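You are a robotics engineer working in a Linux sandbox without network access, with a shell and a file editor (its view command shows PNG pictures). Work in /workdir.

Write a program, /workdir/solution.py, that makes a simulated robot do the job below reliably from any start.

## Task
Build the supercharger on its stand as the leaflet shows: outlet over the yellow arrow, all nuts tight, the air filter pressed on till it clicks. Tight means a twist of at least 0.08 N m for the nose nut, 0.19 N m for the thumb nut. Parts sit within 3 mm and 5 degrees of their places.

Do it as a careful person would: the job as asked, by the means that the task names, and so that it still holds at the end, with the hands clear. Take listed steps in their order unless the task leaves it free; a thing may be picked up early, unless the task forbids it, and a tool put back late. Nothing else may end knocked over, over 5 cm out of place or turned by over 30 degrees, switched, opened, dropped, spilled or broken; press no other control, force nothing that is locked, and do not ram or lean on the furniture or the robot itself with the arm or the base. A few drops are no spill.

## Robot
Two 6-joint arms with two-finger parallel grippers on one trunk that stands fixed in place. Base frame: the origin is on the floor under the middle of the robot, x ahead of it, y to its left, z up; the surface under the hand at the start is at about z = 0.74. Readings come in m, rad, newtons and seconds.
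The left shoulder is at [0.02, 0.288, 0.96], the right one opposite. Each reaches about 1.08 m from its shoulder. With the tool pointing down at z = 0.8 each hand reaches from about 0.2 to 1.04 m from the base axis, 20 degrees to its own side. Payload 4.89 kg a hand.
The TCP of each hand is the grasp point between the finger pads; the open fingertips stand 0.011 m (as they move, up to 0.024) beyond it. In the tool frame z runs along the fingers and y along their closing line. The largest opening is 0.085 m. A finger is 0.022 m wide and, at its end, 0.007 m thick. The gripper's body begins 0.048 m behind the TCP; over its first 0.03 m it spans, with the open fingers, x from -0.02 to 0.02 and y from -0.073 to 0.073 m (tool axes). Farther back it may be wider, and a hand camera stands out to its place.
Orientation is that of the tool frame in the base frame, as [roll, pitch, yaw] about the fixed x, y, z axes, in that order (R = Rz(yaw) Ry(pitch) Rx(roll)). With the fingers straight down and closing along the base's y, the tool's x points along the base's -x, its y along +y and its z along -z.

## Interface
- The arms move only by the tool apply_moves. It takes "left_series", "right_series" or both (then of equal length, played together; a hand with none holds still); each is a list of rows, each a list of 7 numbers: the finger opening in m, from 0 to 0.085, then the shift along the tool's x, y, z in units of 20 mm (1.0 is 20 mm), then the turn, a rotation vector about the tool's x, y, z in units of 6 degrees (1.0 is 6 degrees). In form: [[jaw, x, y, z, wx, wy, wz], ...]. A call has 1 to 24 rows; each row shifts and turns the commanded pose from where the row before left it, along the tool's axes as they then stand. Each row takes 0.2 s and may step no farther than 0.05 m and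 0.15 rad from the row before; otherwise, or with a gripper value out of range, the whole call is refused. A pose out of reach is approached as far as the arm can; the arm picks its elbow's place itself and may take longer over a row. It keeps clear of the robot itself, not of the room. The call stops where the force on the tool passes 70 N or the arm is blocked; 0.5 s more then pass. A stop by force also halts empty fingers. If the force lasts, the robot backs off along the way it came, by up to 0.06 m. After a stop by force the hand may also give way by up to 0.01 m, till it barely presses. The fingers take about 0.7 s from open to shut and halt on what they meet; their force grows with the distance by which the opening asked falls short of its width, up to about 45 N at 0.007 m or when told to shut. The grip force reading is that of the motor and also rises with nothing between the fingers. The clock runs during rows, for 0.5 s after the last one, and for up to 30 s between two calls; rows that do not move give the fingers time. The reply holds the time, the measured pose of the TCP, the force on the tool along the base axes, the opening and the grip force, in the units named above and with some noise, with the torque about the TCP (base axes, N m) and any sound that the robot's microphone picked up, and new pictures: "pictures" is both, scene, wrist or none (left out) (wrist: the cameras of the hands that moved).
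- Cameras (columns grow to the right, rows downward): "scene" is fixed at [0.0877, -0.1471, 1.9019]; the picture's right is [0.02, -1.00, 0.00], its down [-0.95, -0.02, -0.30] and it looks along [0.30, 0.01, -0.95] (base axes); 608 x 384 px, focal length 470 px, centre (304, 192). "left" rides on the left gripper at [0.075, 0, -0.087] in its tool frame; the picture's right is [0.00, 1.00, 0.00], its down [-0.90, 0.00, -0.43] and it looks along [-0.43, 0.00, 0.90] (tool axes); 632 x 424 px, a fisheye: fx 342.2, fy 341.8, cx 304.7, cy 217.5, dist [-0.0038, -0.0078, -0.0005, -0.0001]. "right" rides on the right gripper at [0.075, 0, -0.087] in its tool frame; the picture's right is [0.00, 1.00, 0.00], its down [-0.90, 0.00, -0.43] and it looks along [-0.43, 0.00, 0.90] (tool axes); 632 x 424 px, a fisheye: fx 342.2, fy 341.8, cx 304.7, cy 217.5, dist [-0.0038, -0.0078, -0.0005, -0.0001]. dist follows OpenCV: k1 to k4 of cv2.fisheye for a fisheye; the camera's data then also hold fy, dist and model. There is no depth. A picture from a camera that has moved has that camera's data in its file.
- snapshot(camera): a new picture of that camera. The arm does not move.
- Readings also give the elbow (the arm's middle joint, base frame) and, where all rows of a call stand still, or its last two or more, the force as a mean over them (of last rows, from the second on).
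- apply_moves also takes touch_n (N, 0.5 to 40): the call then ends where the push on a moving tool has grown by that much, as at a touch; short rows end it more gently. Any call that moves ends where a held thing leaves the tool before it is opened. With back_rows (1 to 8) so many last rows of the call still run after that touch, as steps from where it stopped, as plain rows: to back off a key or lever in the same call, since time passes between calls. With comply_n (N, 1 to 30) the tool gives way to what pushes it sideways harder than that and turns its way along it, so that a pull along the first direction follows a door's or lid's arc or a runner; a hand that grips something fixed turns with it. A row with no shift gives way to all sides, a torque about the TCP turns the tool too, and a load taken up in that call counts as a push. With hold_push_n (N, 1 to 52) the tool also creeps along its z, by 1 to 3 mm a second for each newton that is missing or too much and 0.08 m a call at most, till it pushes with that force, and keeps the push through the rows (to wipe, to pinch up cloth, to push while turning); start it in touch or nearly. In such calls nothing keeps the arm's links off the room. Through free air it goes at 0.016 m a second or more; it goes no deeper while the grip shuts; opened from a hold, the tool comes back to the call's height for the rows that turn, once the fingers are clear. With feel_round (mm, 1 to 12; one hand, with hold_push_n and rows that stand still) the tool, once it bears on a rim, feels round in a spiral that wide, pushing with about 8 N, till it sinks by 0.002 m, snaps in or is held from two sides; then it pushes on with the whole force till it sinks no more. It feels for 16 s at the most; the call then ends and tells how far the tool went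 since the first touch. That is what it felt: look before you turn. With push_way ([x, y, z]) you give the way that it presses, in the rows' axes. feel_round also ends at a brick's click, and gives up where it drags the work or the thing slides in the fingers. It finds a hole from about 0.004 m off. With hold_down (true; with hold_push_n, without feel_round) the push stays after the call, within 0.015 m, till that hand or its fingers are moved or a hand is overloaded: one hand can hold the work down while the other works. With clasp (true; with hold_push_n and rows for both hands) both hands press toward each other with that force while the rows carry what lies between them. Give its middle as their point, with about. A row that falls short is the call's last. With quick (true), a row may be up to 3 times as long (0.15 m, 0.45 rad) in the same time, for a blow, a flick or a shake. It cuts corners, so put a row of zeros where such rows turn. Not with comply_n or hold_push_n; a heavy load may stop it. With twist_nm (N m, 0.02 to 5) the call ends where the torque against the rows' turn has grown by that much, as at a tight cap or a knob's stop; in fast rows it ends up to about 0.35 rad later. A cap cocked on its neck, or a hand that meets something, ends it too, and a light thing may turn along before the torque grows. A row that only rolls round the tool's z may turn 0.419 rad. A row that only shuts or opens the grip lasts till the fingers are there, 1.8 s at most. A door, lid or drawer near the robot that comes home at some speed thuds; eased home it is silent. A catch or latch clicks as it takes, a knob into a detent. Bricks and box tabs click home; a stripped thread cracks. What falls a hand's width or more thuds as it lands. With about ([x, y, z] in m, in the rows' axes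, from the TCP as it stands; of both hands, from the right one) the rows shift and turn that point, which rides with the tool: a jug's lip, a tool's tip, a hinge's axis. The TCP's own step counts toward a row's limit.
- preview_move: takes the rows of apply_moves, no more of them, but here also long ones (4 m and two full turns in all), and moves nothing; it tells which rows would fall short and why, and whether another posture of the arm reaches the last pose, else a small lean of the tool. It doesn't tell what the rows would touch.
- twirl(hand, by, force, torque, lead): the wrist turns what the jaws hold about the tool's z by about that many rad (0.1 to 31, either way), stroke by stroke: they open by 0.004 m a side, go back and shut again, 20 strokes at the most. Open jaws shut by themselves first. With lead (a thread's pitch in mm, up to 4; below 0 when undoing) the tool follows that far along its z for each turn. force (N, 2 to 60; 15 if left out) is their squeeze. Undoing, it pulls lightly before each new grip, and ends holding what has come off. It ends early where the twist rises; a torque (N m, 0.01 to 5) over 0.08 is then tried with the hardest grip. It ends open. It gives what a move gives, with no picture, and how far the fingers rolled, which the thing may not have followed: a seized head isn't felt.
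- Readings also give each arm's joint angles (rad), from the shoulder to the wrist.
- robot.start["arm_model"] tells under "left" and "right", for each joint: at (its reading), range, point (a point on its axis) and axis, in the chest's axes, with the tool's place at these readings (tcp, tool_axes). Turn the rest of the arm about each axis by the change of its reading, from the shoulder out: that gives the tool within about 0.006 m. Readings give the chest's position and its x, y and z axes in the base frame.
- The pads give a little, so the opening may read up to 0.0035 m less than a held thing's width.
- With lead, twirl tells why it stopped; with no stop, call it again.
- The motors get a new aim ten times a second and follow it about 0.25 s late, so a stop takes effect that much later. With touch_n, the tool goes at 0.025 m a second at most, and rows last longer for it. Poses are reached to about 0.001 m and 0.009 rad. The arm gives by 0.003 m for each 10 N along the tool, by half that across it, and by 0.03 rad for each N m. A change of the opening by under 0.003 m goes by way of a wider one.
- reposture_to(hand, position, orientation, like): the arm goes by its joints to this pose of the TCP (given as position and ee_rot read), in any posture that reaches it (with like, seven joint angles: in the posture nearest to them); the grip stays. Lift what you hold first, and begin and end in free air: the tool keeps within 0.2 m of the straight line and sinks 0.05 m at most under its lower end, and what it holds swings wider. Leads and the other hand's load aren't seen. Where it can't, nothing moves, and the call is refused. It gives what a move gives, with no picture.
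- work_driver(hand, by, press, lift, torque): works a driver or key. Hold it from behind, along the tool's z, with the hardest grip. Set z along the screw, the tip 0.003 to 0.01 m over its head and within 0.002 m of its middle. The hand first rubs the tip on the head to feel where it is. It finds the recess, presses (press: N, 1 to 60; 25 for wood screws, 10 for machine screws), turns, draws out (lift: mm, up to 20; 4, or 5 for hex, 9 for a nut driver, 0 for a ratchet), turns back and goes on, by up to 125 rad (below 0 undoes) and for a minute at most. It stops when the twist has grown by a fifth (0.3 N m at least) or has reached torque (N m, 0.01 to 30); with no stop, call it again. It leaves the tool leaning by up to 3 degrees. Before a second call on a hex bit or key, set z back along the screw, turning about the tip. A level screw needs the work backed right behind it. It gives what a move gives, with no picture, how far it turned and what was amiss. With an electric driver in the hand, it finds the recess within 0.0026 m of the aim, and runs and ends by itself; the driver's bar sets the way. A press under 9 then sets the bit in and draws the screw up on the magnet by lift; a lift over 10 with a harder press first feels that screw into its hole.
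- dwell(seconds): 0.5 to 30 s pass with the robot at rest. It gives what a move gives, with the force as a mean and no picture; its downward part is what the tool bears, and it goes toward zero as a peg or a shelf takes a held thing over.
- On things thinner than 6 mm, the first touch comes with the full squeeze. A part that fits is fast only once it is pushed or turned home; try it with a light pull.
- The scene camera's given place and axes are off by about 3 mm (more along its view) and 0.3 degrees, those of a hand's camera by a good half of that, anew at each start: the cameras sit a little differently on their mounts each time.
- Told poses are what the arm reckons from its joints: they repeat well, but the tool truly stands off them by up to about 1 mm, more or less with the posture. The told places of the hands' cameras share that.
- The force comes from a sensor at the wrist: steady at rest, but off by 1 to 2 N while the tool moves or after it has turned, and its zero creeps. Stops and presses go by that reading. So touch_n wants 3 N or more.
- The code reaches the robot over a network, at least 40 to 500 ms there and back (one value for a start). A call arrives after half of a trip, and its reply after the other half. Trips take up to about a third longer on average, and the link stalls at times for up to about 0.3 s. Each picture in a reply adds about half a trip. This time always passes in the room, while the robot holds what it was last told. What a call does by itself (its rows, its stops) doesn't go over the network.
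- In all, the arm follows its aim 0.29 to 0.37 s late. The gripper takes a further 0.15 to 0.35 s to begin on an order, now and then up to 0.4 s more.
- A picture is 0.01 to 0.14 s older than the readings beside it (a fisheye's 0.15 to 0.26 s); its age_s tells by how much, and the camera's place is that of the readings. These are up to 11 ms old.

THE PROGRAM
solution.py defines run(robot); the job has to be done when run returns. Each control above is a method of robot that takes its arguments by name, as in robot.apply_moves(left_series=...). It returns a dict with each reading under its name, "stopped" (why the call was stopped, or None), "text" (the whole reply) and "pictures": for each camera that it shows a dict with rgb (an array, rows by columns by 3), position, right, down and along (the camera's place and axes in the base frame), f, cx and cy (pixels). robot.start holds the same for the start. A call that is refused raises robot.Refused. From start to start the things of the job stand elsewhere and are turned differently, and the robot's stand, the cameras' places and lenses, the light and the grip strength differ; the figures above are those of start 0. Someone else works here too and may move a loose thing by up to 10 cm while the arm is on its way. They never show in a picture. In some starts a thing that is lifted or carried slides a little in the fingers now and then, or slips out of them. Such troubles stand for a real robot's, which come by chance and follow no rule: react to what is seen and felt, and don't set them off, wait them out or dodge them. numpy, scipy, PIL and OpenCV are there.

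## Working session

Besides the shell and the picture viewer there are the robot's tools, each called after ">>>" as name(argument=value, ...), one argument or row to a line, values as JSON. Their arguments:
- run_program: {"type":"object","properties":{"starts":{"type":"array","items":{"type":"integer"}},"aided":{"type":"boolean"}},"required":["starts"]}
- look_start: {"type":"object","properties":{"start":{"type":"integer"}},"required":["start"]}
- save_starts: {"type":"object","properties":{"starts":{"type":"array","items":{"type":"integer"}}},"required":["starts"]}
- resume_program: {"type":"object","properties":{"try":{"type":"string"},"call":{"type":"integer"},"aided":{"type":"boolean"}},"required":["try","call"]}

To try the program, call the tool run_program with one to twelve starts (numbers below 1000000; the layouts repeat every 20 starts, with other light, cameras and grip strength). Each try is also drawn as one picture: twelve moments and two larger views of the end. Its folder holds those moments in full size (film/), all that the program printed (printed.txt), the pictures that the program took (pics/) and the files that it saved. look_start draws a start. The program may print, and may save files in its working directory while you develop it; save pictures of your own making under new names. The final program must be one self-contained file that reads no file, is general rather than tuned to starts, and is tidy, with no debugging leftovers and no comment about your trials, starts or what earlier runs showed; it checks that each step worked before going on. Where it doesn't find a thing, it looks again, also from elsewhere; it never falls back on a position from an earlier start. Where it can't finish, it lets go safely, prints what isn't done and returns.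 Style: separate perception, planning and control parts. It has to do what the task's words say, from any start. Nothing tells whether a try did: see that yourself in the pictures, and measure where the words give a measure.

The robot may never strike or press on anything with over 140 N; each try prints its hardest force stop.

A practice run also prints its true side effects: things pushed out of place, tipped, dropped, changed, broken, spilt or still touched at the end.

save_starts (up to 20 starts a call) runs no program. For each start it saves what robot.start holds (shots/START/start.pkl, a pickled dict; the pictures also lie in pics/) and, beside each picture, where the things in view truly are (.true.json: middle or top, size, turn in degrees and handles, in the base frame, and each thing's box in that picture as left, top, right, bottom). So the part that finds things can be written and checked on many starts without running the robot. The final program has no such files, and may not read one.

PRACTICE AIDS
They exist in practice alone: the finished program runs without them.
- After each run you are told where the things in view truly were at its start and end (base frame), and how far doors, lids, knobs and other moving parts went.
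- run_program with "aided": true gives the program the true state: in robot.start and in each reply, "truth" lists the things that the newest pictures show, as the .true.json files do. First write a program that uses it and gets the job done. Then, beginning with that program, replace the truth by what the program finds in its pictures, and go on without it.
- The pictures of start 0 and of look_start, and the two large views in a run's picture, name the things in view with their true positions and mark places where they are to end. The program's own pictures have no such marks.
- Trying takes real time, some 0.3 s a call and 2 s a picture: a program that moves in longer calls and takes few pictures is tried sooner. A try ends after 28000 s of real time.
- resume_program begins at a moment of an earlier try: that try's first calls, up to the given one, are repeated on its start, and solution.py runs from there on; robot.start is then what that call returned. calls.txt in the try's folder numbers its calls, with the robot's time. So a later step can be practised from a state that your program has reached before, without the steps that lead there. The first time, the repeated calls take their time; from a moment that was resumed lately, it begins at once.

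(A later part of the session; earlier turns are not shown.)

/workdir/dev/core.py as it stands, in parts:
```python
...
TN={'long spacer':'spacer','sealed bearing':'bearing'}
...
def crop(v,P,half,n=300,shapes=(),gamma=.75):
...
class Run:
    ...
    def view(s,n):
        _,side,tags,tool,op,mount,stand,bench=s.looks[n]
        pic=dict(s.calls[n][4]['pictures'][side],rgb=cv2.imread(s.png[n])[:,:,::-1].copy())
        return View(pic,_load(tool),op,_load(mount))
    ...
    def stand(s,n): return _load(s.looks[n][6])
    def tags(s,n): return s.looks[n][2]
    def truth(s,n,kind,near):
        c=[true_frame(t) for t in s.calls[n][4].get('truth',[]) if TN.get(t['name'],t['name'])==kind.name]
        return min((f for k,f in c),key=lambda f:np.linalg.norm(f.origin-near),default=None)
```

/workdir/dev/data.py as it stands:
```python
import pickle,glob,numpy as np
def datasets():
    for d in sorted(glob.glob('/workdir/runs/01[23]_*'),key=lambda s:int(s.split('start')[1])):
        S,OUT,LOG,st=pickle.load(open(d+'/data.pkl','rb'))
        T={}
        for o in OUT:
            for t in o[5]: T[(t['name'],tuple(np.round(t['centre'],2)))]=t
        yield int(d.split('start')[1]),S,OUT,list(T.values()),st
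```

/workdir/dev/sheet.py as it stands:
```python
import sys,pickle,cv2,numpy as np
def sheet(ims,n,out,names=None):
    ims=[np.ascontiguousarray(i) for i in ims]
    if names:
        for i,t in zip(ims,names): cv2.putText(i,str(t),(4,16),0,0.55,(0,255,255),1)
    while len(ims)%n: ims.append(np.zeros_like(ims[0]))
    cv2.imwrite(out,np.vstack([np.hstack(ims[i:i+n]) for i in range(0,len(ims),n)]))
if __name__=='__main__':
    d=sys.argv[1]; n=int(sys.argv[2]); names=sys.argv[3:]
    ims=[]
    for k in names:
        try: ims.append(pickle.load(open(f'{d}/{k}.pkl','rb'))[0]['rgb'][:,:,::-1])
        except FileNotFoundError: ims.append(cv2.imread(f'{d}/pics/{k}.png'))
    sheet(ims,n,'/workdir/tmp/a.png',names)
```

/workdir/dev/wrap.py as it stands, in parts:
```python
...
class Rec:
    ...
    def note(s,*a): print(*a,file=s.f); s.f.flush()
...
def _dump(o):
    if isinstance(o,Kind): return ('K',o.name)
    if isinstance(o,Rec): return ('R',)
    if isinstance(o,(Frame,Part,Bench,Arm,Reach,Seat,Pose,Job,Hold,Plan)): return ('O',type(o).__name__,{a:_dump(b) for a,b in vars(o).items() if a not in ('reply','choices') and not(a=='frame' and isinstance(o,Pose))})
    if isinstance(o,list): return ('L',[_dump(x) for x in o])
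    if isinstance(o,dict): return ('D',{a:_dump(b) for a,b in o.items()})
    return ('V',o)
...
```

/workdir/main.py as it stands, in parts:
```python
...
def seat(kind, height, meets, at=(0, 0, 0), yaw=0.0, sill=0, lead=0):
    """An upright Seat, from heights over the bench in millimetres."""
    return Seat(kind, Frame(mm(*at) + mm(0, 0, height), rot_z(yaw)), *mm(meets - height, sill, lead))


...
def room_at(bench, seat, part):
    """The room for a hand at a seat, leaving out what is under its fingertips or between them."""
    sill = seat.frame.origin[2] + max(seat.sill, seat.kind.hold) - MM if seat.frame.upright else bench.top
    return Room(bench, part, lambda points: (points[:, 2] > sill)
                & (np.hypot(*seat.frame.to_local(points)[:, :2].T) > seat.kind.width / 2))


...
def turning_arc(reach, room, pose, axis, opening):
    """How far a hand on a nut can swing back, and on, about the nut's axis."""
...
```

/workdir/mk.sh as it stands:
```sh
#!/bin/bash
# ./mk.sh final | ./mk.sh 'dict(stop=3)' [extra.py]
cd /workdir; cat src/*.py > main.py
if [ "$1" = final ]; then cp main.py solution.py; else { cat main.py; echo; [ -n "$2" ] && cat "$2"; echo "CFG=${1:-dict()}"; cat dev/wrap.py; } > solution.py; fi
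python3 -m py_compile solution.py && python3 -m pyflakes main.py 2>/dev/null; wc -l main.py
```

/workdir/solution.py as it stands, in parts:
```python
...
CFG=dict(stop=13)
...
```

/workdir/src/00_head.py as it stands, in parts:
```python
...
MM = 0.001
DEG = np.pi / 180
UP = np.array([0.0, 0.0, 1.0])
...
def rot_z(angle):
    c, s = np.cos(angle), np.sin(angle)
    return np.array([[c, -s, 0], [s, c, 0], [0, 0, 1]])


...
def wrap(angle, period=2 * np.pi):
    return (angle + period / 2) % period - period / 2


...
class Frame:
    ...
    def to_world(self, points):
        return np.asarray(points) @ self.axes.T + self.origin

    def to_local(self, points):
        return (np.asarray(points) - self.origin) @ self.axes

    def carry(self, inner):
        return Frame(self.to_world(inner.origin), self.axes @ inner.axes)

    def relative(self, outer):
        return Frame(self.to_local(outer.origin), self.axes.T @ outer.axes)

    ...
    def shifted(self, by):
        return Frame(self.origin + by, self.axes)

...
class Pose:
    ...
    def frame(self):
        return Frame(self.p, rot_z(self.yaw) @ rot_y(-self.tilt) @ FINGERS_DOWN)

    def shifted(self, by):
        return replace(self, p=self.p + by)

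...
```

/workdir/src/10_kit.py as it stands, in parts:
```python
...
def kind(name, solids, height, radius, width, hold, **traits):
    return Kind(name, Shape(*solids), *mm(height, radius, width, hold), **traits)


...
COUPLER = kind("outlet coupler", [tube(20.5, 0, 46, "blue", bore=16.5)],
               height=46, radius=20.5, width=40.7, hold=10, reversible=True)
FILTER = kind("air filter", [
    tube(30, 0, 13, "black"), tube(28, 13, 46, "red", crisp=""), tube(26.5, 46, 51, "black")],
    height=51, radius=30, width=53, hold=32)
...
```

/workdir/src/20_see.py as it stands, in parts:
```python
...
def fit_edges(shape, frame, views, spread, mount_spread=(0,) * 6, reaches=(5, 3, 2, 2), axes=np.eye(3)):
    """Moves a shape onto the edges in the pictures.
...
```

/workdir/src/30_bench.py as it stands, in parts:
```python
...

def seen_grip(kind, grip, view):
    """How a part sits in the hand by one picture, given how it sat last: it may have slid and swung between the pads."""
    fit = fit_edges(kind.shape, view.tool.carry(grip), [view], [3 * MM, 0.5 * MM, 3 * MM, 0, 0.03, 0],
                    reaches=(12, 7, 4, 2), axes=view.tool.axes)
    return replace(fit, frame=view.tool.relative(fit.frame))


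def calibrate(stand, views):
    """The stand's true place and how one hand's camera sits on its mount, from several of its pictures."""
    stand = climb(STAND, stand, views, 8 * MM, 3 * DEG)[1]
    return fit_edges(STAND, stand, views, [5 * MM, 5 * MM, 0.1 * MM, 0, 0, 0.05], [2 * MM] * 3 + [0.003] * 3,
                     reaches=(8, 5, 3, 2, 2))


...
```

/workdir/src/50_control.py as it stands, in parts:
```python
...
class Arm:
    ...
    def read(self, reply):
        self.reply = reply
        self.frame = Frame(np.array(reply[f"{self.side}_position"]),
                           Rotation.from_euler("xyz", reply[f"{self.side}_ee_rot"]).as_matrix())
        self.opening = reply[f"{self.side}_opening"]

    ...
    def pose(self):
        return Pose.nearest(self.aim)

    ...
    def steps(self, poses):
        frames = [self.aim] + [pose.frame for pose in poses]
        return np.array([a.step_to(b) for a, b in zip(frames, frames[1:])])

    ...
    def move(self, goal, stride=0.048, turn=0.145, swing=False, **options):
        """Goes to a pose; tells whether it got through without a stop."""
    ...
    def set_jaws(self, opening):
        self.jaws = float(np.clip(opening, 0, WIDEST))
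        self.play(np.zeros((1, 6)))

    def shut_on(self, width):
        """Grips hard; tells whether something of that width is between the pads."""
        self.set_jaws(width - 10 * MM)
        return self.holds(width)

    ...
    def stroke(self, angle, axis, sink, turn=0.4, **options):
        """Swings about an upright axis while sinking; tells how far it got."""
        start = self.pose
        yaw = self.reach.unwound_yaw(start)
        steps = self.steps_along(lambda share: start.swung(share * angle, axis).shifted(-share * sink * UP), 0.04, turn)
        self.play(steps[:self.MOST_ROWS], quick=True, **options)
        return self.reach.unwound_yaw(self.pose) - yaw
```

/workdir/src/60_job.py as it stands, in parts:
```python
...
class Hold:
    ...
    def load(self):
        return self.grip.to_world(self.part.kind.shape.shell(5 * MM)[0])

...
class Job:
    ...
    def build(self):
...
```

```bash
cd /workdir && cat > tmp/a.py <<'E'
exec(open("dev/core.py").read())
R=Run('016')
for n,(k,g0,g1) in R.grips.items():
    v=R.view(n); W=v.tool.carry(g1)
    t=R.truth(n,k,W.origin)
    if t is None: print(n,k.name,'no truth'); continue
    tt=[x for x in R.calls[n][4]['truth'] if TN.get(x['name'],x['name'])==k.name]
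    tt=min(tt,key=lambda x:np.linalg.norm(np.array(x['centre'])-W.origin))
    mid=np.array(tt['centre'])
    print(n,k.name,R.tags(n)[1],'seen mid',g1.to_world(UP*k.height/2)*1e3,'true mid',v.tool.to_local(mid)*1e3,'tilt',tt['tilt'],'seen tilt %.1f'%(np.arccos(abs(W.axes[2,2]))/DEG))
E
python3 tmp/a.py; sed -n 95,215p runs/016_start0/trace.txt | cut -c1-200 | tail -75
```

```text
48 rotor pick seen mid [ 0.22 -0.16 55.41] true mid [-1.29 -0.22 57.9 ] tilt 0 seen tilt 1.4
53 rotor check_grip seen mid [ 0.04 -0.01 55.7 ] true mid [-1.61  0.38 57.63] tilt 0 seen tilt 1.8
74 stator pick seen mid [ 0.31  0.42 34.14] true mid [-0.36  0.76 34.94] tilt 0 seen tilt 0.6
78 stator check_grip seen mid [ 0.12  0.19 34.62] true mid [-1.21  0.39 35.06] tilt 0 seen tilt 1.3
121 cooling jacket pick seen mid [-0.3   0.15 38.62] true mid [-0.95  0.31 38.47] tilt 0 seen tilt 0.8
125 cooling jacket check_grip seen mid [-0.35  0.05 38.59] true mid [-0.76  0.74 38.87] tilt 0 seen tilt 1.2
148 spacer pick seen mid [-2.77 -0.15 40.99] true mid [-0.82  0.79 37.25] tilt 0 seen tilt 1.9
152 spacer check_grip seen mid [-0.87 -0.11 38.53] true mid [-0.36 -0.06 37.33] tilt 0 seen tilt nan
174 spacer pick seen mid [-1.98  0.29 41.06] true mid [-0.33 -0.19 37.89] tilt 0 seen tilt 1.5
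178 spacer check_grip seen mid [-3.33  0.09 43.25] true mid [-0.62  0.38 38.92] tilt 0 seen tilt 2.4
202 spacer pick seen mid [-0.   -0.25 39.15] true mid [ 1.2  -0.69 37.42] tilt 1 seen tilt nan
206 spacer check_grip seen mid [-3.66 -0.41 44.05] true mid [ 0.21 -0.6  37.73] tilt 1 seen tilt 2.8
227 spacer pick seen mid [-6.77 -0.42 42.28] true mid [-3.72 -0.61 37.82] tilt 1 seen tilt 1.2
231 spacer check_grip seen mid [-6.65 -0.01 42.21] true mid [-4.61 -0.22 38.41] tilt 1 seen tilt 0.3
257 back plate pick seen mid [ 0.08  0.13 23.54] true mid [-0.22  0.46 23.21] tilt 0 seen tilt 0.5
261 back plate check_grip seen mid [ 0.16  0.16 23.35] true mid [-0.1   0.19 23.96] tilt 1 seen tilt 1.9
284 bearing pick seen mid [ 0.17  0.11 24.16] true mid [ 0.41  0.21 23.44] tilt 0 seen tilt 0.7
288 bearing check_grip seen mid [ 0.11  0.12 24.19] true mid [ 0.11  0.48 23.6 ] tilt 0 seen tilt 1.7
314 seal ring pick seen mid [ 0.09  0.18 16.09] true mid [-0.35 -0.38 16.17] tilt 0 seen tilt 1.4
318 seal ring check_grip seen mid [-0.18  0.22 16.51] true mid [ 0.11 -0.89 15.83] tilt 0 seen tilt 1.7
339 shaft collar pick seen mid [-0.28  0.29 22.22] true mid [-0.74 -0.3  22.56] tilt 1 seen tilt 3.2
343 shaft collar check_grip seen mid [-1.27  0.19 23.71] true mid [ 0.29 -0.23 22.25] tilt 0 seen tilt 4.0
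366 compressor wheel pick seen mid [0.08 0.37 6.55] true mid [-1.13 -0.35  7.22] tilt 0 seen tilt 0.9
370 compressor wheel check_grip seen mid [-0.48  0.33  7.2 ] true mid [-0.25  0.49  7.32] tilt 1 seen tilt 0.4
392 nose nut pick seen mid [ 0.18  0.27 16.9 ] true mid [-0.06  0.41 17.54] tilt 0 seen tilt 1.5
396 nose nut check_grip seen mid [ 0.07  0.26 17.06] true mid [-0.64  0.04 17.25] tilt 0 seen tilt nan
112 t182 move<travel<look_at l n2 p[419.  105.  959.8] F[-0.3 -0.8 -0.9] T[120 -60 -20] o85.3
113 t183 move<go<travel l n1 p[418.7 104.4 930.3] F[ 0.3 -0.6  0.3] T[90 40 10] o85.3
114 t183 look<look_at<approach
   check spacer True 0.37 [-1.5 -2.9  0.5]
   check bearing True 0.71 [-0.9  0.7  0. ]
   check cooling jacket True 0.53 [-0.2  0.3  0. ]
115 t183 can_reach<choose<approach
   plan cooling jacket left yaw -30 tilt 0 > yaw -45 tilt 0
116 t186 move<travel<pick l n1 p[402.6 113.6 930.5] F[-0.1 -0.4 -0.2] T[ 60 -10 -10] o70.4
117 t187 move<go<travel l n3 p[403.  113.  832.2] F[ 0.1 -0.2 -0.1] T[10 10  0] o70.4
118 t187 look<pick<install
   check cooling jacket True 0.48 [-0.  -0.1  0. ]
119 t190 move<feel<pick l n5 p[402.9 112.9 807.4] F[-0.7 -0.9  0.2] T[ 140 -100    0] o70.4
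120 t192 set_jaws<shut_on<pick l n1 p[403.  113.  807.5] F[-0.3 -0.1  0.5] T[ 40 -70   0] o57.3
121 t192 look<pick<install
   seen_grip cooling jacket at [-0.5  0.2 67.6] d [-0.4  0.   0.2] rot -0.5 sup 0.90
122 t194 move<carry<install l n3 p[403.  113.3 837.5] F[-0.3 -0.1 -1.9] T[ 20 -40 -30] o57.3
123 t195 move<travel<carry l n3 p[402.9 113.4 965. ] F[-0.6 -0.4 -2.2] T[ 60 -80 -30] o57.3
124 t197 move<go<travel l n6 p[ 538.9 -100.   966.3] F[-0.7  0.1 -1.9] T[ -20 -100    0] o57.3
125 t197 look<check_grip<carry
   seen_grip cooling jacket at [-0.6  0.1 67.6] d [-0.  -0.1 -0. ] rot 0.0 sup 0.95
126 t199 move<go<settle l n1 p[538.8 -99.9 957.3] F[ 0.5  0.1 -2. ] T[-10  60   0] o57.3
127 t200 move<go<settle l n1 p[540.1 -99.8 956.9] F[-0.5  0.4 -1.7] T[-70 -80  10] o57.3
128 t203 move<feel<slide_on l n10 p[ 540.  -100.1  937.9] F[-0.4  0.5 -0.5] T[-70 -60  10] o57.3
129 t208 move<feel<slide_on l n19 p[540.1 -99.9 846.3] F[-0.1 -0.9 -0.7] T[130   0   0] o57.3
130 t209 move<feel<slide_on l n3 p[ 539.9 -100.   841. ] F[-0.1  0.4 -0.1] T[-60 -10 -10] o57.3
131 t210 set_jaws<let_go<install l n1 p[ 539.9 -100.   841. ] F[0.2 0.5 0.4] T[-80  40 -10] o70.4
132 t212 move<let_go<install l n2 p[ 539.9 -100.   870.8] F[ 0.1  0.5 -0.9] T[-70  30 -20] o70.4
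133 t214 move<travel<look_at l n2 p[539.8 -99.9 940.1] F[ 0.1  0.  -0.6] T[-10  30 -20] o85.3
134 t215 move<go<travel l n1 p[ 549.6 -109.5  939.9] F[ 0.   0.1 -0.3] T[-50   0 -20] o85.3
135 t215 look<look_at<install
== done 3 call 135 t215 real 182 cooling jacket truth-seat [ 0.4  0.  -0. ] tilt 0
136 t215 can_reach<choose<approach
   plan spacer left yaw -15 tilt 0 > yaw -30 tilt 0
137 t220 move<travel<look_at l n5 p[729.4 181.3 940.2] F[-0.6 -1.3  0.6] T[180 -80 -20] o85.3
138 t221 move<go<travel l n1 p[729.4 180.9 930.8] F[-0.6 -1.6  1. ] T[210 -90 -10] o85.3
139 t221 look<look_at<approach
   check spacer True 0.37 [-1.   0.3  0.5]
140 t221 can_reach<choose<approach
   plan spacer left yaw -15 tilt 0 > yaw -30 tilt 0
141 t224 move<travel<pick l n1 p[711.7 185.2 930.9] F[ 0.2 -1.2  0.6] T[170  40 -30] o25.2
142 t225 move<go<travel l n2 p[712.4 184.7 835.3] F[-0.8 -1.   0.9] T[ 130 -110  -10] o25.2
143 t225 look<pick<install
   check spacer True 0.75 [-0.5  0.1  0.5]
144 t227 move<go<settle l n1 p[712.5 184.8 835.2] F[-0.6 -1.7  0.9] T[230 -90 -10] o25.2
145 t228 move<go<settle l n1 p[712.4 184.9 834.1] F[-0.6 -2.4  0.6] T[330 -90 -10] o25.2
146 t230 move<feel<pick l n6 p[712.4 185.  805.2] F[ 0.2  1.2 -0.4] T[-180   20    0] o25.2
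147 t232 set_jaws<shut_on<pick l n1 p[712.6 185.2 805.2] F[-0.7  1.  -0.2] T[-140 -110   10] o14.0
148 t232 look<pick<install
   seen_grip spacer at [-1.9 -0.1 68.5] d [-1.3 -0.   3.2] rot 2.1 sup 0.80
149 t234 move<carry<install l n3 p[712.7 185.4 835.8] F[ 0.   1.1 -1.4] T[-160    0  -20] o14.0
150 t235 move<travel<carry l n3 p[712.2 185.5 961.4] F[ 0.6  0.5 -0.8] T[-70  90 -30] o14.0
151 t238 move<go<travel l n7 p[ 609.9 -100.1  960.4] F[ 0.6  2.  -0.9] T[-280  100    0] o14.0
152 t238 look<check_grip<carry
   seen_grip spacer at [-0.8 -0.1 66. ] d [ 1.1  0.1 -2.4] rot -1.8 sup 0.88
153 t239 move<go<settle l n1 p[ 613.3 -101.2  950.3] F[-0.4  1.5 -0.1] T[-220  -60   20] o14.0
154 t240 move<go<settle l n1 p[ 613.  -101.1  950.5] F[-0.1  1.7 -0.6] T[-240  -20   10] o14.0
155 t243 move<feel<slide_on l n10 p[ 613.3 -101.1  930.6] F[-2.4  0.1  0.2] T[ 50 200  20] o14.0
156 t246 move<feel<slide_on l n18 p[ 612.2 -101.2  894.1] F[-4.3  1.  -1.3] T[ 10  80 -10] o14.0 stopped=stopped in row 10 (left hand): the force on the tool changed by as much as was asked; the comma
157 t248 set_jaws<let_go<install l n1 p[ 612.1 -101.1  894.3] F[-0.4 -0.3 -0.4] T[ 40 -60 -30] o25.6
158 t250 move<let_go<install l n2 p[ 614.6 -102.4  925.1] F[ 0.1 -0.1  0.1] T[ 20   0 -20] o25.6
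159 t251 move<travel<look_at l n1 p[ 614.1 -102.5  941.3] F[-0.4  0.1 -0.4] T[-20 -50 -30] o85.3
160 t252 move<go<travel l n1 p[ 624.  -107.8  941.1] F[-0.7  0.6  0.2] T[-100 -100  -10] o85.3
161 t252 look<look_at<install
== done 4 call 161 t252 real 213 spacer truth-seat [ 0.4  0.1 -0.5] tilt 0
162 t252 can_reach<choose<approach
   plan spacer left yaw -30 tilt 0 > yaw -30 tilt 0
163 t259 move<travel<look_at l n5 p[359.6 104.2 941.7] F[-0.5  0.   0. ] T[  0 -90 -30] o85.3
164 t261 move<go<travel l n1 p[359.7 104.2 930.8] F[-0.9  0.1  0.1] T[ -20 -130  -10] o85.3
165 t261 look<look_at<approach
   check bearing True 0.64 [-0.7  0.5  0. ]
   check spacer True 0.31 [-0.4 -0.1  0.5]
166 t261 can_reach<choose<approach
   plan spacer left yaw -30 tilt 0 > yaw -30 tilt 0
167 t263 move<travel<pick l n1 p[344.2 115.6 930.3] F[0.1 0.  0.1] T[ 10  10 -20] o25.6/workdir/tmp/a.py:10: RuntimeWarning: invalid value encountered in arccos
  print(n,k.name,R.tags(n)[1],'seen mid',g1.to_world(UP*k.height/2)*1e3,'true mid',v.tool.to_local(mid)*1e3,'tilt',tt['tilt'],'seen tilt %.1f'%(np.arccos(abs(W.axes[2,2]))/DEG))
```

```bash
cd /workdir && rm -f tmp/a.png && cat > tmp/a.py <<'E'
exec(open("dev/core.py").read())
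R=Run('016')
ims=[]
for n in (148,152,202,206,339,343):
    k,g0,g1=R.grips[n]; v=R.view(n)
    g=R.grips[n if 'pick' in R.tags(n) else n-4][1]
    W=v.tool.carry(g); P=W.to_world(UP*k.height/2)
    ims.append(np.vstack([crop(v,P,.03,260,gamma=.55),crop(v,P,.03,260,[(k.shape,W)],gamma=.55),crop(v,P,.03,260,[(k.shape,v.tool.carry(g1))],gamma=.55)]))
cv2.imwrite('tmp/a.png',np.hstack(ims))
E
python3 tmp/a.py
```

```text
(no output)
```

View /workdir/tmp/a.png

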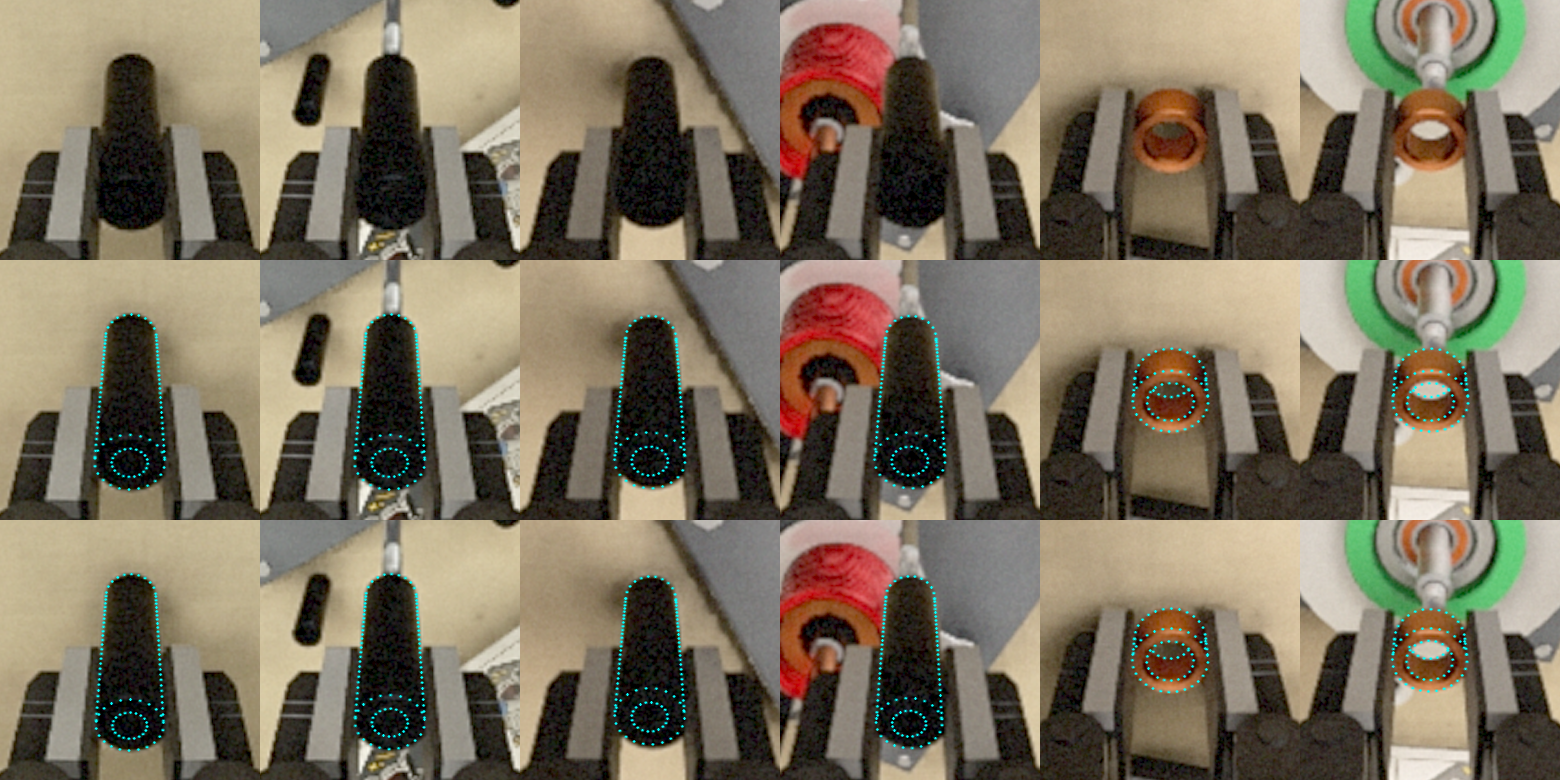

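```bash
cd /workdir && python3 - <<'E'
import re
s=open('src/30_bench.py').read()
a=s.index('def seen_grip'); b=s.index('def calibrate')
s=s[:a]+'''def seen_grip(kind, grip, view):
    """How a part sits in the hand by one picture, given how it sat last.

    A picture hardly tells how far off a thing is, so a slide is taken to go mostly downward.
    """
    fit = fit_edges(kind.shape, view.tool.carry(grip), [view], [0.2 * MM, 0.3 * MM, 4 * MM, 0, 0.005, 0],
                    reaches=(12, 7, 4, 2), axes=rot_z(view.tool.yaw))
    return replace(fit, frame=view.tool.relative(fit.frame))


'''+s[b:]
open('src/30_bench.py','w').write(s)
E
cat > tmp/a.py <<'E'
exec(open("dev/core.py").read())
R=Run('016')
for n,(k,g0,g1) in R.grips.items():
    v=R.view(n)
    if 'pick' in R.tags(n): g=g0
    f=seen_grip(k,g,v); print(n,k.name,(f.frame.origin-g.origin)*1e3,'%.2f'%f.support); g=f.frame
E
python3 tmp/a.py | tr '\n' ';'
cat > tmp/x1.py <<'E'
def tz(arm): return arm.reply[arm.side+'_ft_torque'][2]
def rundown(job,rec,hold,seat):
    arm, axis = hold.arm, seat.frame.origin
    back, on = turning_arc(arm.reach, room_at(job.bench, seat, None), arm.pose, axis, hold.width + 8 * MM)
    angle,total=on,0
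    for _ in range(30):
        arm.set_jaws(hold.width-2.5*MM); g=arm.reply[arm.side+'_finger_force']
        total+=arm.stroke(angle,axis,-angle/(2*np.pi)*MM); t1=tz(arm); f1=arm.reply[arm.side+'_ft_force']
        arm.set_jaws(hold.width+7*MM); t0=tz(arm); f0=arm.reply[arm.side+'_ft_force']
        rec.note('   stroke total %.1f grip %.1f held %.2f dF'%(total,g,t1-t0),np.array(f1)-f0)
        if t1-t0>.05: break
        arm.stroke(back-on,axis,0); angle=on-back
    arm.stroke((back-on)/2+1,axis,0)
def curve(job,rec,hold,seat,most,step=.06):
    arm, axis = hold.arm, seat.frame.origin
    t0=tz(arm); arm.shut_on(hold.width); out=[(0,tz(arm)-t0)]; y0=arm.frame.yaw
    for i in range(40):
        arm.stroke(-step,axis,0); out.append((wrap(y0-arm.frame.yaw),tz(arm)-t0))
        if 'crack' in arm.reply['text'] or out[-1][1]>most: break
    rec.note('   curve',' '.join('%.3f:%.2f'%o for o in out),'|',arm.reply['text'][-200:] if 'crack' in arm.reply['text'] else '')
    arm.set_jaws(hold.width+7*MM); rec.note('   free %.2f'%(tz(arm)-t0))
def before(job,rec):
    nth=count()
    def screw(hold,seat):
        i=next(nth); arm=hold.arm
        rundown(job,rec,hold,seat)
        if i==2:
            arm.read(rec.twirl(hand=arm.side,by=2.0,lead=1.0,torque=.3)); arm.aim=arm.frame; rec.note('   twirl',arm.reply['text'][:300])
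            curve(job,rec,hold,seat,.45,.01)
        elif i==3:
            t0=tz(arm); arm.shut_on(hold.width); y0=arm.frame.yaw
            arm.stroke(-.48,seat.frame.origin,0,turn=.0201,twist_nm=.28); rec.note('   own %.3f %.2f'%(wrap(y0-arm.frame.yaw),tz(arm)-t0),arm.reply['text'][:300])
            arm.set_jaws(hold.width+7*MM)
            curve(job,rec,hold,seat,.45,.01)
        elif i==4: curve(job,rec,hold,seat,.3,.01)
        else: curve(job,rec,hold,seat,1.5,.04)
    job.screw=screw
    let_go=job.let_go
    def lg(hold):
        if hold.part.kind in (COUPLER,FILTER):
            arm=hold.arm; out=job.steps[0].on(arm.stand).way_out; F0=np.array(arm.reply[arm.side+'_ft_force'])
            for i in range(30):
                arm.move(arm.pose.shifted(-out*1.5*MM)); F=np.array(arm.reply[arm.side+'_ft_force'])
                rec.note('   push',arm.stand.to_local(hold.frame.origin)*1e3,'%.1f'%(F@out),'click' in arm.reply['text'])
                if F@out>45 or arm.stopped: break
            rec.snapshot(camera=arm.side)
            arm.move(arm.pose.shifted(out*.003*(F@out)/10*(.5 if hold.part.kind is COUPLER else 1)))
        let_go(hold)
    job.let_go=lg
    job.build()
E
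./mk.sh 'dict(resume="/workdir/runs/016_start0/ck12.pkl",before=before)' tmp/x1.py
```

```text
48 rotor [ 0.05 -0.01 -0.89] 0.92;53 rotor [-0.01  0.16 -0.11] 0.88;74 stator [ 0.04  0.01 -0.63] 0.73;78 stator [-0.07 -0.21  0.3 ] 0.83;121 cooling jacket [-0.21  0.02  0.04] 0.90;125 cooling jacket [-0.1  -0.09  0.01] 0.95;148 spacer [ 0.03  0.02 -0.05] 0.73;152 spacer [0.01 0.01 0.11] 0.88;174 spacer [-0.08 -0.    0.22] 0.81;178 spacer [-0.03 -0.33  0.19] 0.71;202 spacer [-0.23 -0.05  1.08] 0.75;206 spacer [ 0.01 -0.22 -1.57] 0.64;227 spacer [-0.16 -0.12  0.15] 0.80;231 spacer [-0.23  0.4   0.52] 0.83;257 back plate [-0.09  0.01  0.28] 0.82;261 back plate [ 0.04  0.01 -0.08] 0.80;284 bearing [-0.08  0.02  0.13] 0.92;288 bearing [-0.04  0.02 -0.03] 0.92;314 seal ring [ 0.14  0.04 -0.32] 0.73;318 seal ring [-0.19  0.02  0.29] 0.67;339 shaft collar [ 0.09  0.11 -0.28] 0.77;343 shaft collar [ 0.04 -0.3   0.43] 0.85;366 compressor wheel [-0.    0.    0.11] 0.80;370 compressor wheel [ 0.2  -0.03 -0.05] 0.77;392 nose nut [ 0.09  0.   -0.17] 0.80;396 nose nut [ 0.07 -0.01 -0.07] 0.80;1520 main.py
```

>>> resume_program(
  try="016_start0",
  call=380,
  aided=true,
)

```text
start 0: the program crashed; ended at 566 s after 0 calls; force stops 0; side effects: none; picture: runs/017_start0/film.png
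truly, at the start (base frame, m): rotor middle [0.625, 0.065, 0.822], turned -90.0 degrees; stator middle [0.559, 0.045, 0.765], turned -83.0 degrees; cooling jacket middle [0.378, 0.038, 0.769], turned -128.0 degrees; long spacer middle [0.345, 0.116, 0.767], turned -9.0 degrees; long spacer middle [0.644, -0.063, 0.767], turned 67.0 degrees; long spacer middle [0.713, 0.185, 0.767], turned 77.0 degrees; long spacer middle [0.652, -0.169, 0.767], turned -32.0 degrees; back plate middle [0.506, 0.22, 0.749], turned -40.0 degrees; sealed bearing middle [0.318, 0.185, 0.746], turned -165.0 degrees; seal ring middle [0.477, -0.266, 0.748], turned 110.0 degrees; shaft collar middle [0.407, -0.04, 0.745], turned 133.0 degrees; compressor wheel middle [0.351, -0.184, 0.753], turned 76.0 degrees; volute middle [0.617, -0.467, 0.775], turned 86.0 degrees; outlet coupler middle [0.39, -0.26, 0.763], turned 90.0 degrees; nose nut middle [0.362, -0.349, 0.75], turned 134.0 degrees; thumb nut middle [0.421, -0.346, 0.748], turned -38.0 degrees
truly, at the end (base frame, m): rotor middle [0.54, -0.1, 0.814], turned -90.0 degrees; stator middle [0.54, -0.1, 0.785], turned -80.0 degrees; cooling jacket middle [0.54, -0.1, 0.792], turned -147.0 degrees; long spacer middle [0.54, -0.029, 0.793], turned -7.0 degrees; long spacer middle [0.54, -0.171, 0.793], turned 67.0 degrees; long spacer middle [0.611, -0.1, 0.793], turned 79.0 degrees; long spacer middle [0.414, -0.116, 0.767], turned -67.0 degrees; back plate middle [0.54, -0.1, 0.83], turned -90.0 degrees; sealed bearing middle [0.54, -0.1, 0.833], turned 180.0 degrees; seal ring middle [0.54, -0.1, 0.837], turned 155.0 degrees; shaft collar middle [0.54, -0.1, 0.844], turned 119.0 degrees; compressor wheel middle [0.54, -0.1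, 0.862], turned 121.0 degrees; volute middle [0.617, -0.467, 0.775], turned 86.0 degrees; outlet coupler middle [0.39, -0.26, 0.763], turned 90.0 degrees; nose nut middle [0.362, -0.349, 0.75], turned 134.0 degrees; thumb nut middle [0.421, -0.346, 0.748], turned -38.0 degrees
Traceback (most recent call last):
  File "solution.py", line 1626, in run
    rec=Rec(robot); job=Job(rec); looks=[]; T0=_t.time()
                        ~~~^^^^^
  File "solution.py", line 1316, in __init__
    self.arms = {side: Arm(robot, side) for side in ("right", "left")}
                       ~~~^^^^^^^^^^^^^
  File "solution.py", line 1158, in __init__
    self.tool_in_camera = told_camera(robot.start["pictures"][side]).relative(self.frame)
                                      ~~~~~~~~~~~~~~~~~~~~~~~^^^^^^
KeyError: 'left'
```

```bash
cd /workdir && python3 - <<'E'
s=open('dev/wrap.py').read()
s=s.replace("    rec=Rec(robot); job=Job(rec); looks=[]; T0=_t.time()\n","""    rec=Rec(robot)
    if CFG.get('resume'):
        f=os.path.dirname(CFG['resume'])+'/start.pkl'; s0=pickle.load(open(f,'rb')); rec.start={**s0,**robot.start,'pictures':s0['pictures']}
    pickle.dump({**rec.start,'pictures':{c:{a:b for a,b in p.items() if a!='rgb'} for c,p in rec.start['pictures'].items()}},open('start.pkl','wb'))
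    job=Job(rec); looks=[]; T0=_t.time()
""")
open('dev/wrap.py','w').write(s)
E
cp shots/0/start.pkl runs/016_start0/start.pkl; ./mk.sh 'dict(resume="/workdir/runs/016_start0/ck12.pkl",before=before)' tmp/x1.py
```

```text
1520 main.py
```

>>> resume_program(
  try="016_start0",
  call=380,
  aided=true,
)

```text
start 0: the program ran to its end; ended at 737 s after 101 calls; force stops 0; side effects: none; picture: runs/018_start0/film.png
truly, at the start (base frame, m): rotor middle [0.625, 0.065, 0.822], turned -90.0 degrees; stator middle [0.559, 0.045, 0.765], turned -83.0 degrees; cooling jacket middle [0.378, 0.038, 0.769], turned -128.0 degrees; long spacer middle [0.345, 0.116, 0.767], turned -9.0 degrees; long spacer middle [0.644, -0.063, 0.767], turned 67.0 degrees; long spacer middle [0.713, 0.185, 0.767], turned 77.0 degrees; long spacer middle [0.652, -0.169, 0.767], turned -32.0 degrees; back plate middle [0.506, 0.22, 0.749], turned -40.0 degrees; sealed bearing middle [0.318, 0.185, 0.746], turned -165.0 degrees; seal ring middle [0.477, -0.266, 0.748], turned 110.0 degrees; shaft collar middle [0.407, -0.04, 0.745], turned 133.0 degrees; compressor wheel middle [0.351, -0.184, 0.753], turned 76.0 degrees; volute middle [0.617, -0.467, 0.775], turned 86.0 degrees; outlet coupler middle [0.39, -0.26, 0.763], turned 90.0 degrees; nose nut middle [0.362, -0.349, 0.75], turned 134.0 degrees; thumb nut middle [0.421, -0.346, 0.748], turned -38.0 degrees
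truly, at the end (base frame, m): rotor middle [0.54, -0.1, 0.814], turned -94.0 degrees; cooling jacket middle [0.54, -0.1, 0.792], turned -147.0 degrees; long spacer middle [0.54, -0.029, 0.793], turned -7.0 degrees; long spacer middle [0.54, -0.171, 0.793], turned 67.0 degrees; long spacer middle [0.611, -0.1, 0.793], turned 79.0 degrees; long spacer middle [0.414, -0.116, 0.767], turned -67.0 degrees; back plate middle [0.54, -0.1, 0.83], turned -90.0 degrees; seal ring middle [0.54, -0.1, 0.837], turned 155.0 degrees; compressor wheel middle [0.54, -0.1, 0.862], turned 9.0 degrees; volute middle [0.617, -0.467, 0.775], turned 86.0 degrees; outlet coupler middle [0.39, -0.26, 0.763], turned 90.0 degrees; nose nut middle [0.54, -0.1, 0.886], turned 160.0 degrees; thumb nut middle [0.421, -0.346, 0.748], turned -38.0 degrees; thumb nut middle [0.384, -0.409, 0.748], turned 58.0 degrees; air filter middle [0.584, -0.268, 0.767], turned 14.0 degrees; leaflet middle [0.832, -0.123, 0.873], turned -79.0 degrees
nose nut: short 6.6 end 0.0
Traceback (most recent call last):
  File "solution.py", line 1666, in run
    if CFG.get('before'): CFG['before'](job,rec)
                          ~~~~~~~~~~~~~^^^^^^^^^
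  File "solution.py", line 1571, in before
    job.build()
    ~~~~~~~~~^^
  File "solution.py", line 1514, in build
    self.do_step(self.steps[0])
    ~~~~~~~~~~~~^^^^^^^^^^^^^^^
  File "solution.py", line 1638, in w
    r=f(*a,**k); post(r,*a,**k); return r
                 ~~~~^^^^^^^^^^
  File "solution.py", line 1647, in ck
    pickle.dump((rec.n,_dump(job)),open('ck%02d.pkl'%done,'wb')); job.steps=steps
    ~~~~~~~~~~~^^^^^^^^^^^^^^^^^^^^^^^^^^^^^^^^^^^^^^^^^^^^^^^^^
AttributeError: Can't get local object 'before.<locals>.screw'
```

```bash
cd /workdir && grep -E "^   " runs/018_start0/trace.txt | cut -c1-900; tail -12 runs/018_start0/trace.txt | cut -c1-220; sed -i "s/if a not in ('reply','choices') and/if a not in ('reply','choices') and not callable(b) and/" dev/wrap.py; grep -n "callable" dev/wrap.py | cut -c1-100
```

```text
   plan nose nut right yaw -15 tilt 0 > yaw 15 tilt 0
   check thumb nut True 0.80 [-0.4  0.5  0.5]
   check thumb nut True 0.79 [-0.1  0.7  0.5]
   check nose nut True 0.81 [0.  0.4 0. ]
   check thumb nut True 0.81 [-1.   1.   0.5]
   check outlet coupler True 0.68 [-0.   0.8  0.5]
   plan nose nut right yaw -15 tilt 0 > yaw 15 tilt 0
   check nose nut True 0.85 [0.  0.5 0. ]
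   seen_grip nose nut at [-0.3  0.1 27.4] d [-0. -0. -0.] rot -0.0 sup 0.80
   seen_grip nose nut at [-0.2  0.3 27.3] d [ 0.1  0.1 -0.1] rot 0.0 sup 0.80
   stroke total -2.7 grip 15.3 held 0.02 dF [ 1.5 -0.3  0.2]
   stroke total -8.3 grip 13.1 held 0.01 dF [-0.3 -0.1  2.9]
   stroke total -13.9 grip 13.0 held 0.04 dF [0.4 0.2 3.3]
   stroke total -19.5 grip 15.5 held 0.01 dF [ 0.2 -0.5  0.9]
   stroke total -25.1 grip 12.6 held 0.02 dF [0.8 0.  3. ]
   stroke total -30.7 grip 13.1 held 0.02 dF [ 0.9 -0.5  0.6]
   stroke total -36.3 grip 16.4 held 0.02 dF [-0.2 -0.3  3.2]
   stroke total -41.9 grip 12.7 held 0.09 dF [ 0.2 -0.3  5.6]
   curve 0.000:0.03 0.036:0.16 0.073:0.16 0.112:0.25 0.151:0.23 0.197:0.21 0.232:0.18 0.277:0.14 0.317:0.12 0.354:0.14 0.398:0.14 0.434:0.24 0.471:0.29 0.511:0.35 0.553:0.36 0.592:0.34 0.635:0.30 0.674:0.27 0.713:0.26 0.757:0.23 0.794:0.20 0.836:0.19 0.873:0.18 0.916:0.24 0.949:0.29 0.991:0.33 1.030:0.38 1.066:0.38 1.110:0.40 1.154:0.37 1.188:0.34 1.237:0.30 1.270:0.27 1.312:0.24 1.359:0.23 1.397:0.25 1.432:0.28 1.469:0.34 1.509:0.38 1.551:0.43 1.591:0.44 | 
   free 0.15
472 t725 stroke<curve<screw r n1 p[539.  -99.6 899.2] F[-0.9 -0.4  7. ] T[ 10 -50 230] o17.2
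473 t726 stroke<curve<screw r n1 p[539.  -99.6 899.2] F[-0.9 -0.4  6.6] T[ 30 -60 270] o17.6
474 t728 stroke<curve<screw r n1 p[539.  -99.5 899.2] F[-0.6 -0.6  6.1] T[ 40 -10 320] o17.6
475 t729 stroke<curve<screw r n1 p[539.  -99.4 899.2] F[-0.8 -0.8  6.9] T[100 -40 330] o17.6
   curve 0.000:0.03 0.036:0.16 0.073:0.16 0.112:0.25 0.151:0.23 0.197:0.21 0.232:0.18 0.277:0.14 0.317:0.12 0.354:0.14 0.398:0.14 0.434:0.24 0.471:0.29 0.511:0.35 0.553:0.36 0.592:0.34 0.635:0.30 0.674:0.27 0.713:0.26 0.
476 t731 set_jaws<curve<screw r n1 p[538.9 -99.5 899.2] F[-0.8  0.   1.7] T[  30 -100   40] o24.4
   free 0.15
477 t732 set_jaws<let_go<lg r n1 p[538.9 -99.5 899.2] F[-0.8 -0.2  1.6] T[ 50 -90  50] o29.5
478 t734 move<let_go<lg r n2 p[ 538.9 -100.3  927.6] F[-0.8  0.4  1.2] T[ -20 -110   40] o29.5
479 t735 move<travel<look_at r n1 p[ 539.2 -100.2  935.5] F[-1.  -0.2  1.4] T[  50 -130   30] o85.3
480 t737 move<go<travel r n2 p[578.1 -89.9 935.9] F[-0.4  0.1  0. ] T[-20 -80  10] o85.3
481 t737 look<look_at<install
1:# dev recorder; exec'd after the sources.  CFG = dict(stop=n steps, resume=path, after=callable)
36:    if isinstance(o,(Frame,Part,Bench,Arm,Reach,Seat,Pose,Job,Hold,Plan)): return ('O',type(o).__
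```

```bash
cd /workdir && python3 - <<'E'
s=open('tmp/x1.py').read()
s=s.replace("        if i==2:","        if i==0:\n            t0=tz(arm); arm.shut_on(hold.width); y0=arm.frame.yaw\n            arm.stroke(-.48,seat.frame.origin,0,turn=.0201,twist_nm=.15); rec.note('   own %.3f %.2f'%(wrap(y0-arm.frame.yaw),tz(arm)-t0),arm.reply['text'][:300])\n            arm.set_jaws(hold.width+7*MM); rec.note('   free %.2f'%(tz(arm)-t0))\n        elif i==2:")
s=s.replace("range(40)","range(30)")
open('tmp/x1.py','w').write(s)
E
./mk.sh 'dict(resume="/workdir/runs/016_start0/ck12.pkl",before=before)' tmp/x1.py
```

```text
1520 main.py
```

>>> resume_program(
  try="016_start0",
  call=380,
  aided=true,
)

```text
start 0: the program ran to its end; ended at 1583 s after 576 calls; force stops 0; side effects: none; picture: runs/019_start0/film.png
truly, at the start (base frame, m): rotor middle [0.625, 0.065, 0.822], turned -90.0 degrees; stator middle [0.559, 0.045, 0.765], turned -83.0 degrees; cooling jacket middle [0.378, 0.038, 0.769], turned -128.0 degrees; long spacer middle [0.345, 0.116, 0.767], turned -9.0 degrees; long spacer middle [0.644, -0.063, 0.767], turned 67.0 degrees; long spacer middle [0.713, 0.185, 0.767], turned 77.0 degrees; long spacer middle [0.652, -0.169, 0.767], turned -32.0 degrees; back plate middle [0.506, 0.22, 0.749], turned -40.0 degrees; sealed bearing middle [0.318, 0.185, 0.746], turned -165.0 degrees; seal ring middle [0.477, -0.266, 0.748], turned 110.0 degrees; shaft collar middle [0.407, -0.04, 0.745], turned 133.0 degrees; compressor wheel middle [0.351, -0.184, 0.753], turned 76.0 degrees; volute middle [0.617, -0.467, 0.775], turned 86.0 degrees; outlet coupler middle [0.39, -0.26, 0.763], turned 90.0 degrees; nose nut middle [0.362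, -0.349, 0.75], turned 134.0 degrees; thumb nut middle [0.421, -0.346, 0.748], turned -38.0 degrees
truly, at the end (base frame, m): cooling jacket middle [0.54, -0.1, 0.792], turned -147.0 degrees; long spacer middle [0.54, -0.029, 0.793], turned -7.0 degrees; long spacer middle [0.54, -0.171, 0.793], turned 67.0 degrees; long spacer middle [0.611, -0.1, 0.793], turned 79.0 degrees; long spacer middle [0.414, -0.116, 0.767], turned -67.0 degrees; back plate middle [0.54, -0.1, 0.83], turned -90.0 degrees; volute middle [0.54, -0.115, 0.864], turned -90.0 degrees; outlet coupler middle [0.493, -0.198, 0.847], turned 1.0 degrees; nose nut middle [0.54, -0.1, 0.886], turned 164.0 degrees; thumb nut middle [0.54, -0.029, 0.873], turned 13.0 degrees; thumb nut middle [0.54, -0.171, 0.873], turned 45.0 degrees; thumb nut middle [0.611, -0.1, 0.873], turned 57.0 degrees; thumb nut middle [0.469, -0.1, 0.873], turned 50.0 degrees; air filter middle [0.54, -0.1, 0.914], turned 28.0 degrees
nose nut: short 6.3 end 0.0
volute: short 51.5 end 0.0
thumb nut: short 5.1 end 0.0
thumb nut: short 4.7 end 0.0
thumb nut: short 5.2 end 0.0
thumb nut: short 4.9 end 0.0
outlet coupler: short 0.5 end 0.0
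air filter: it is no longer where it was
air filter: short 1.0 end 0.0
```

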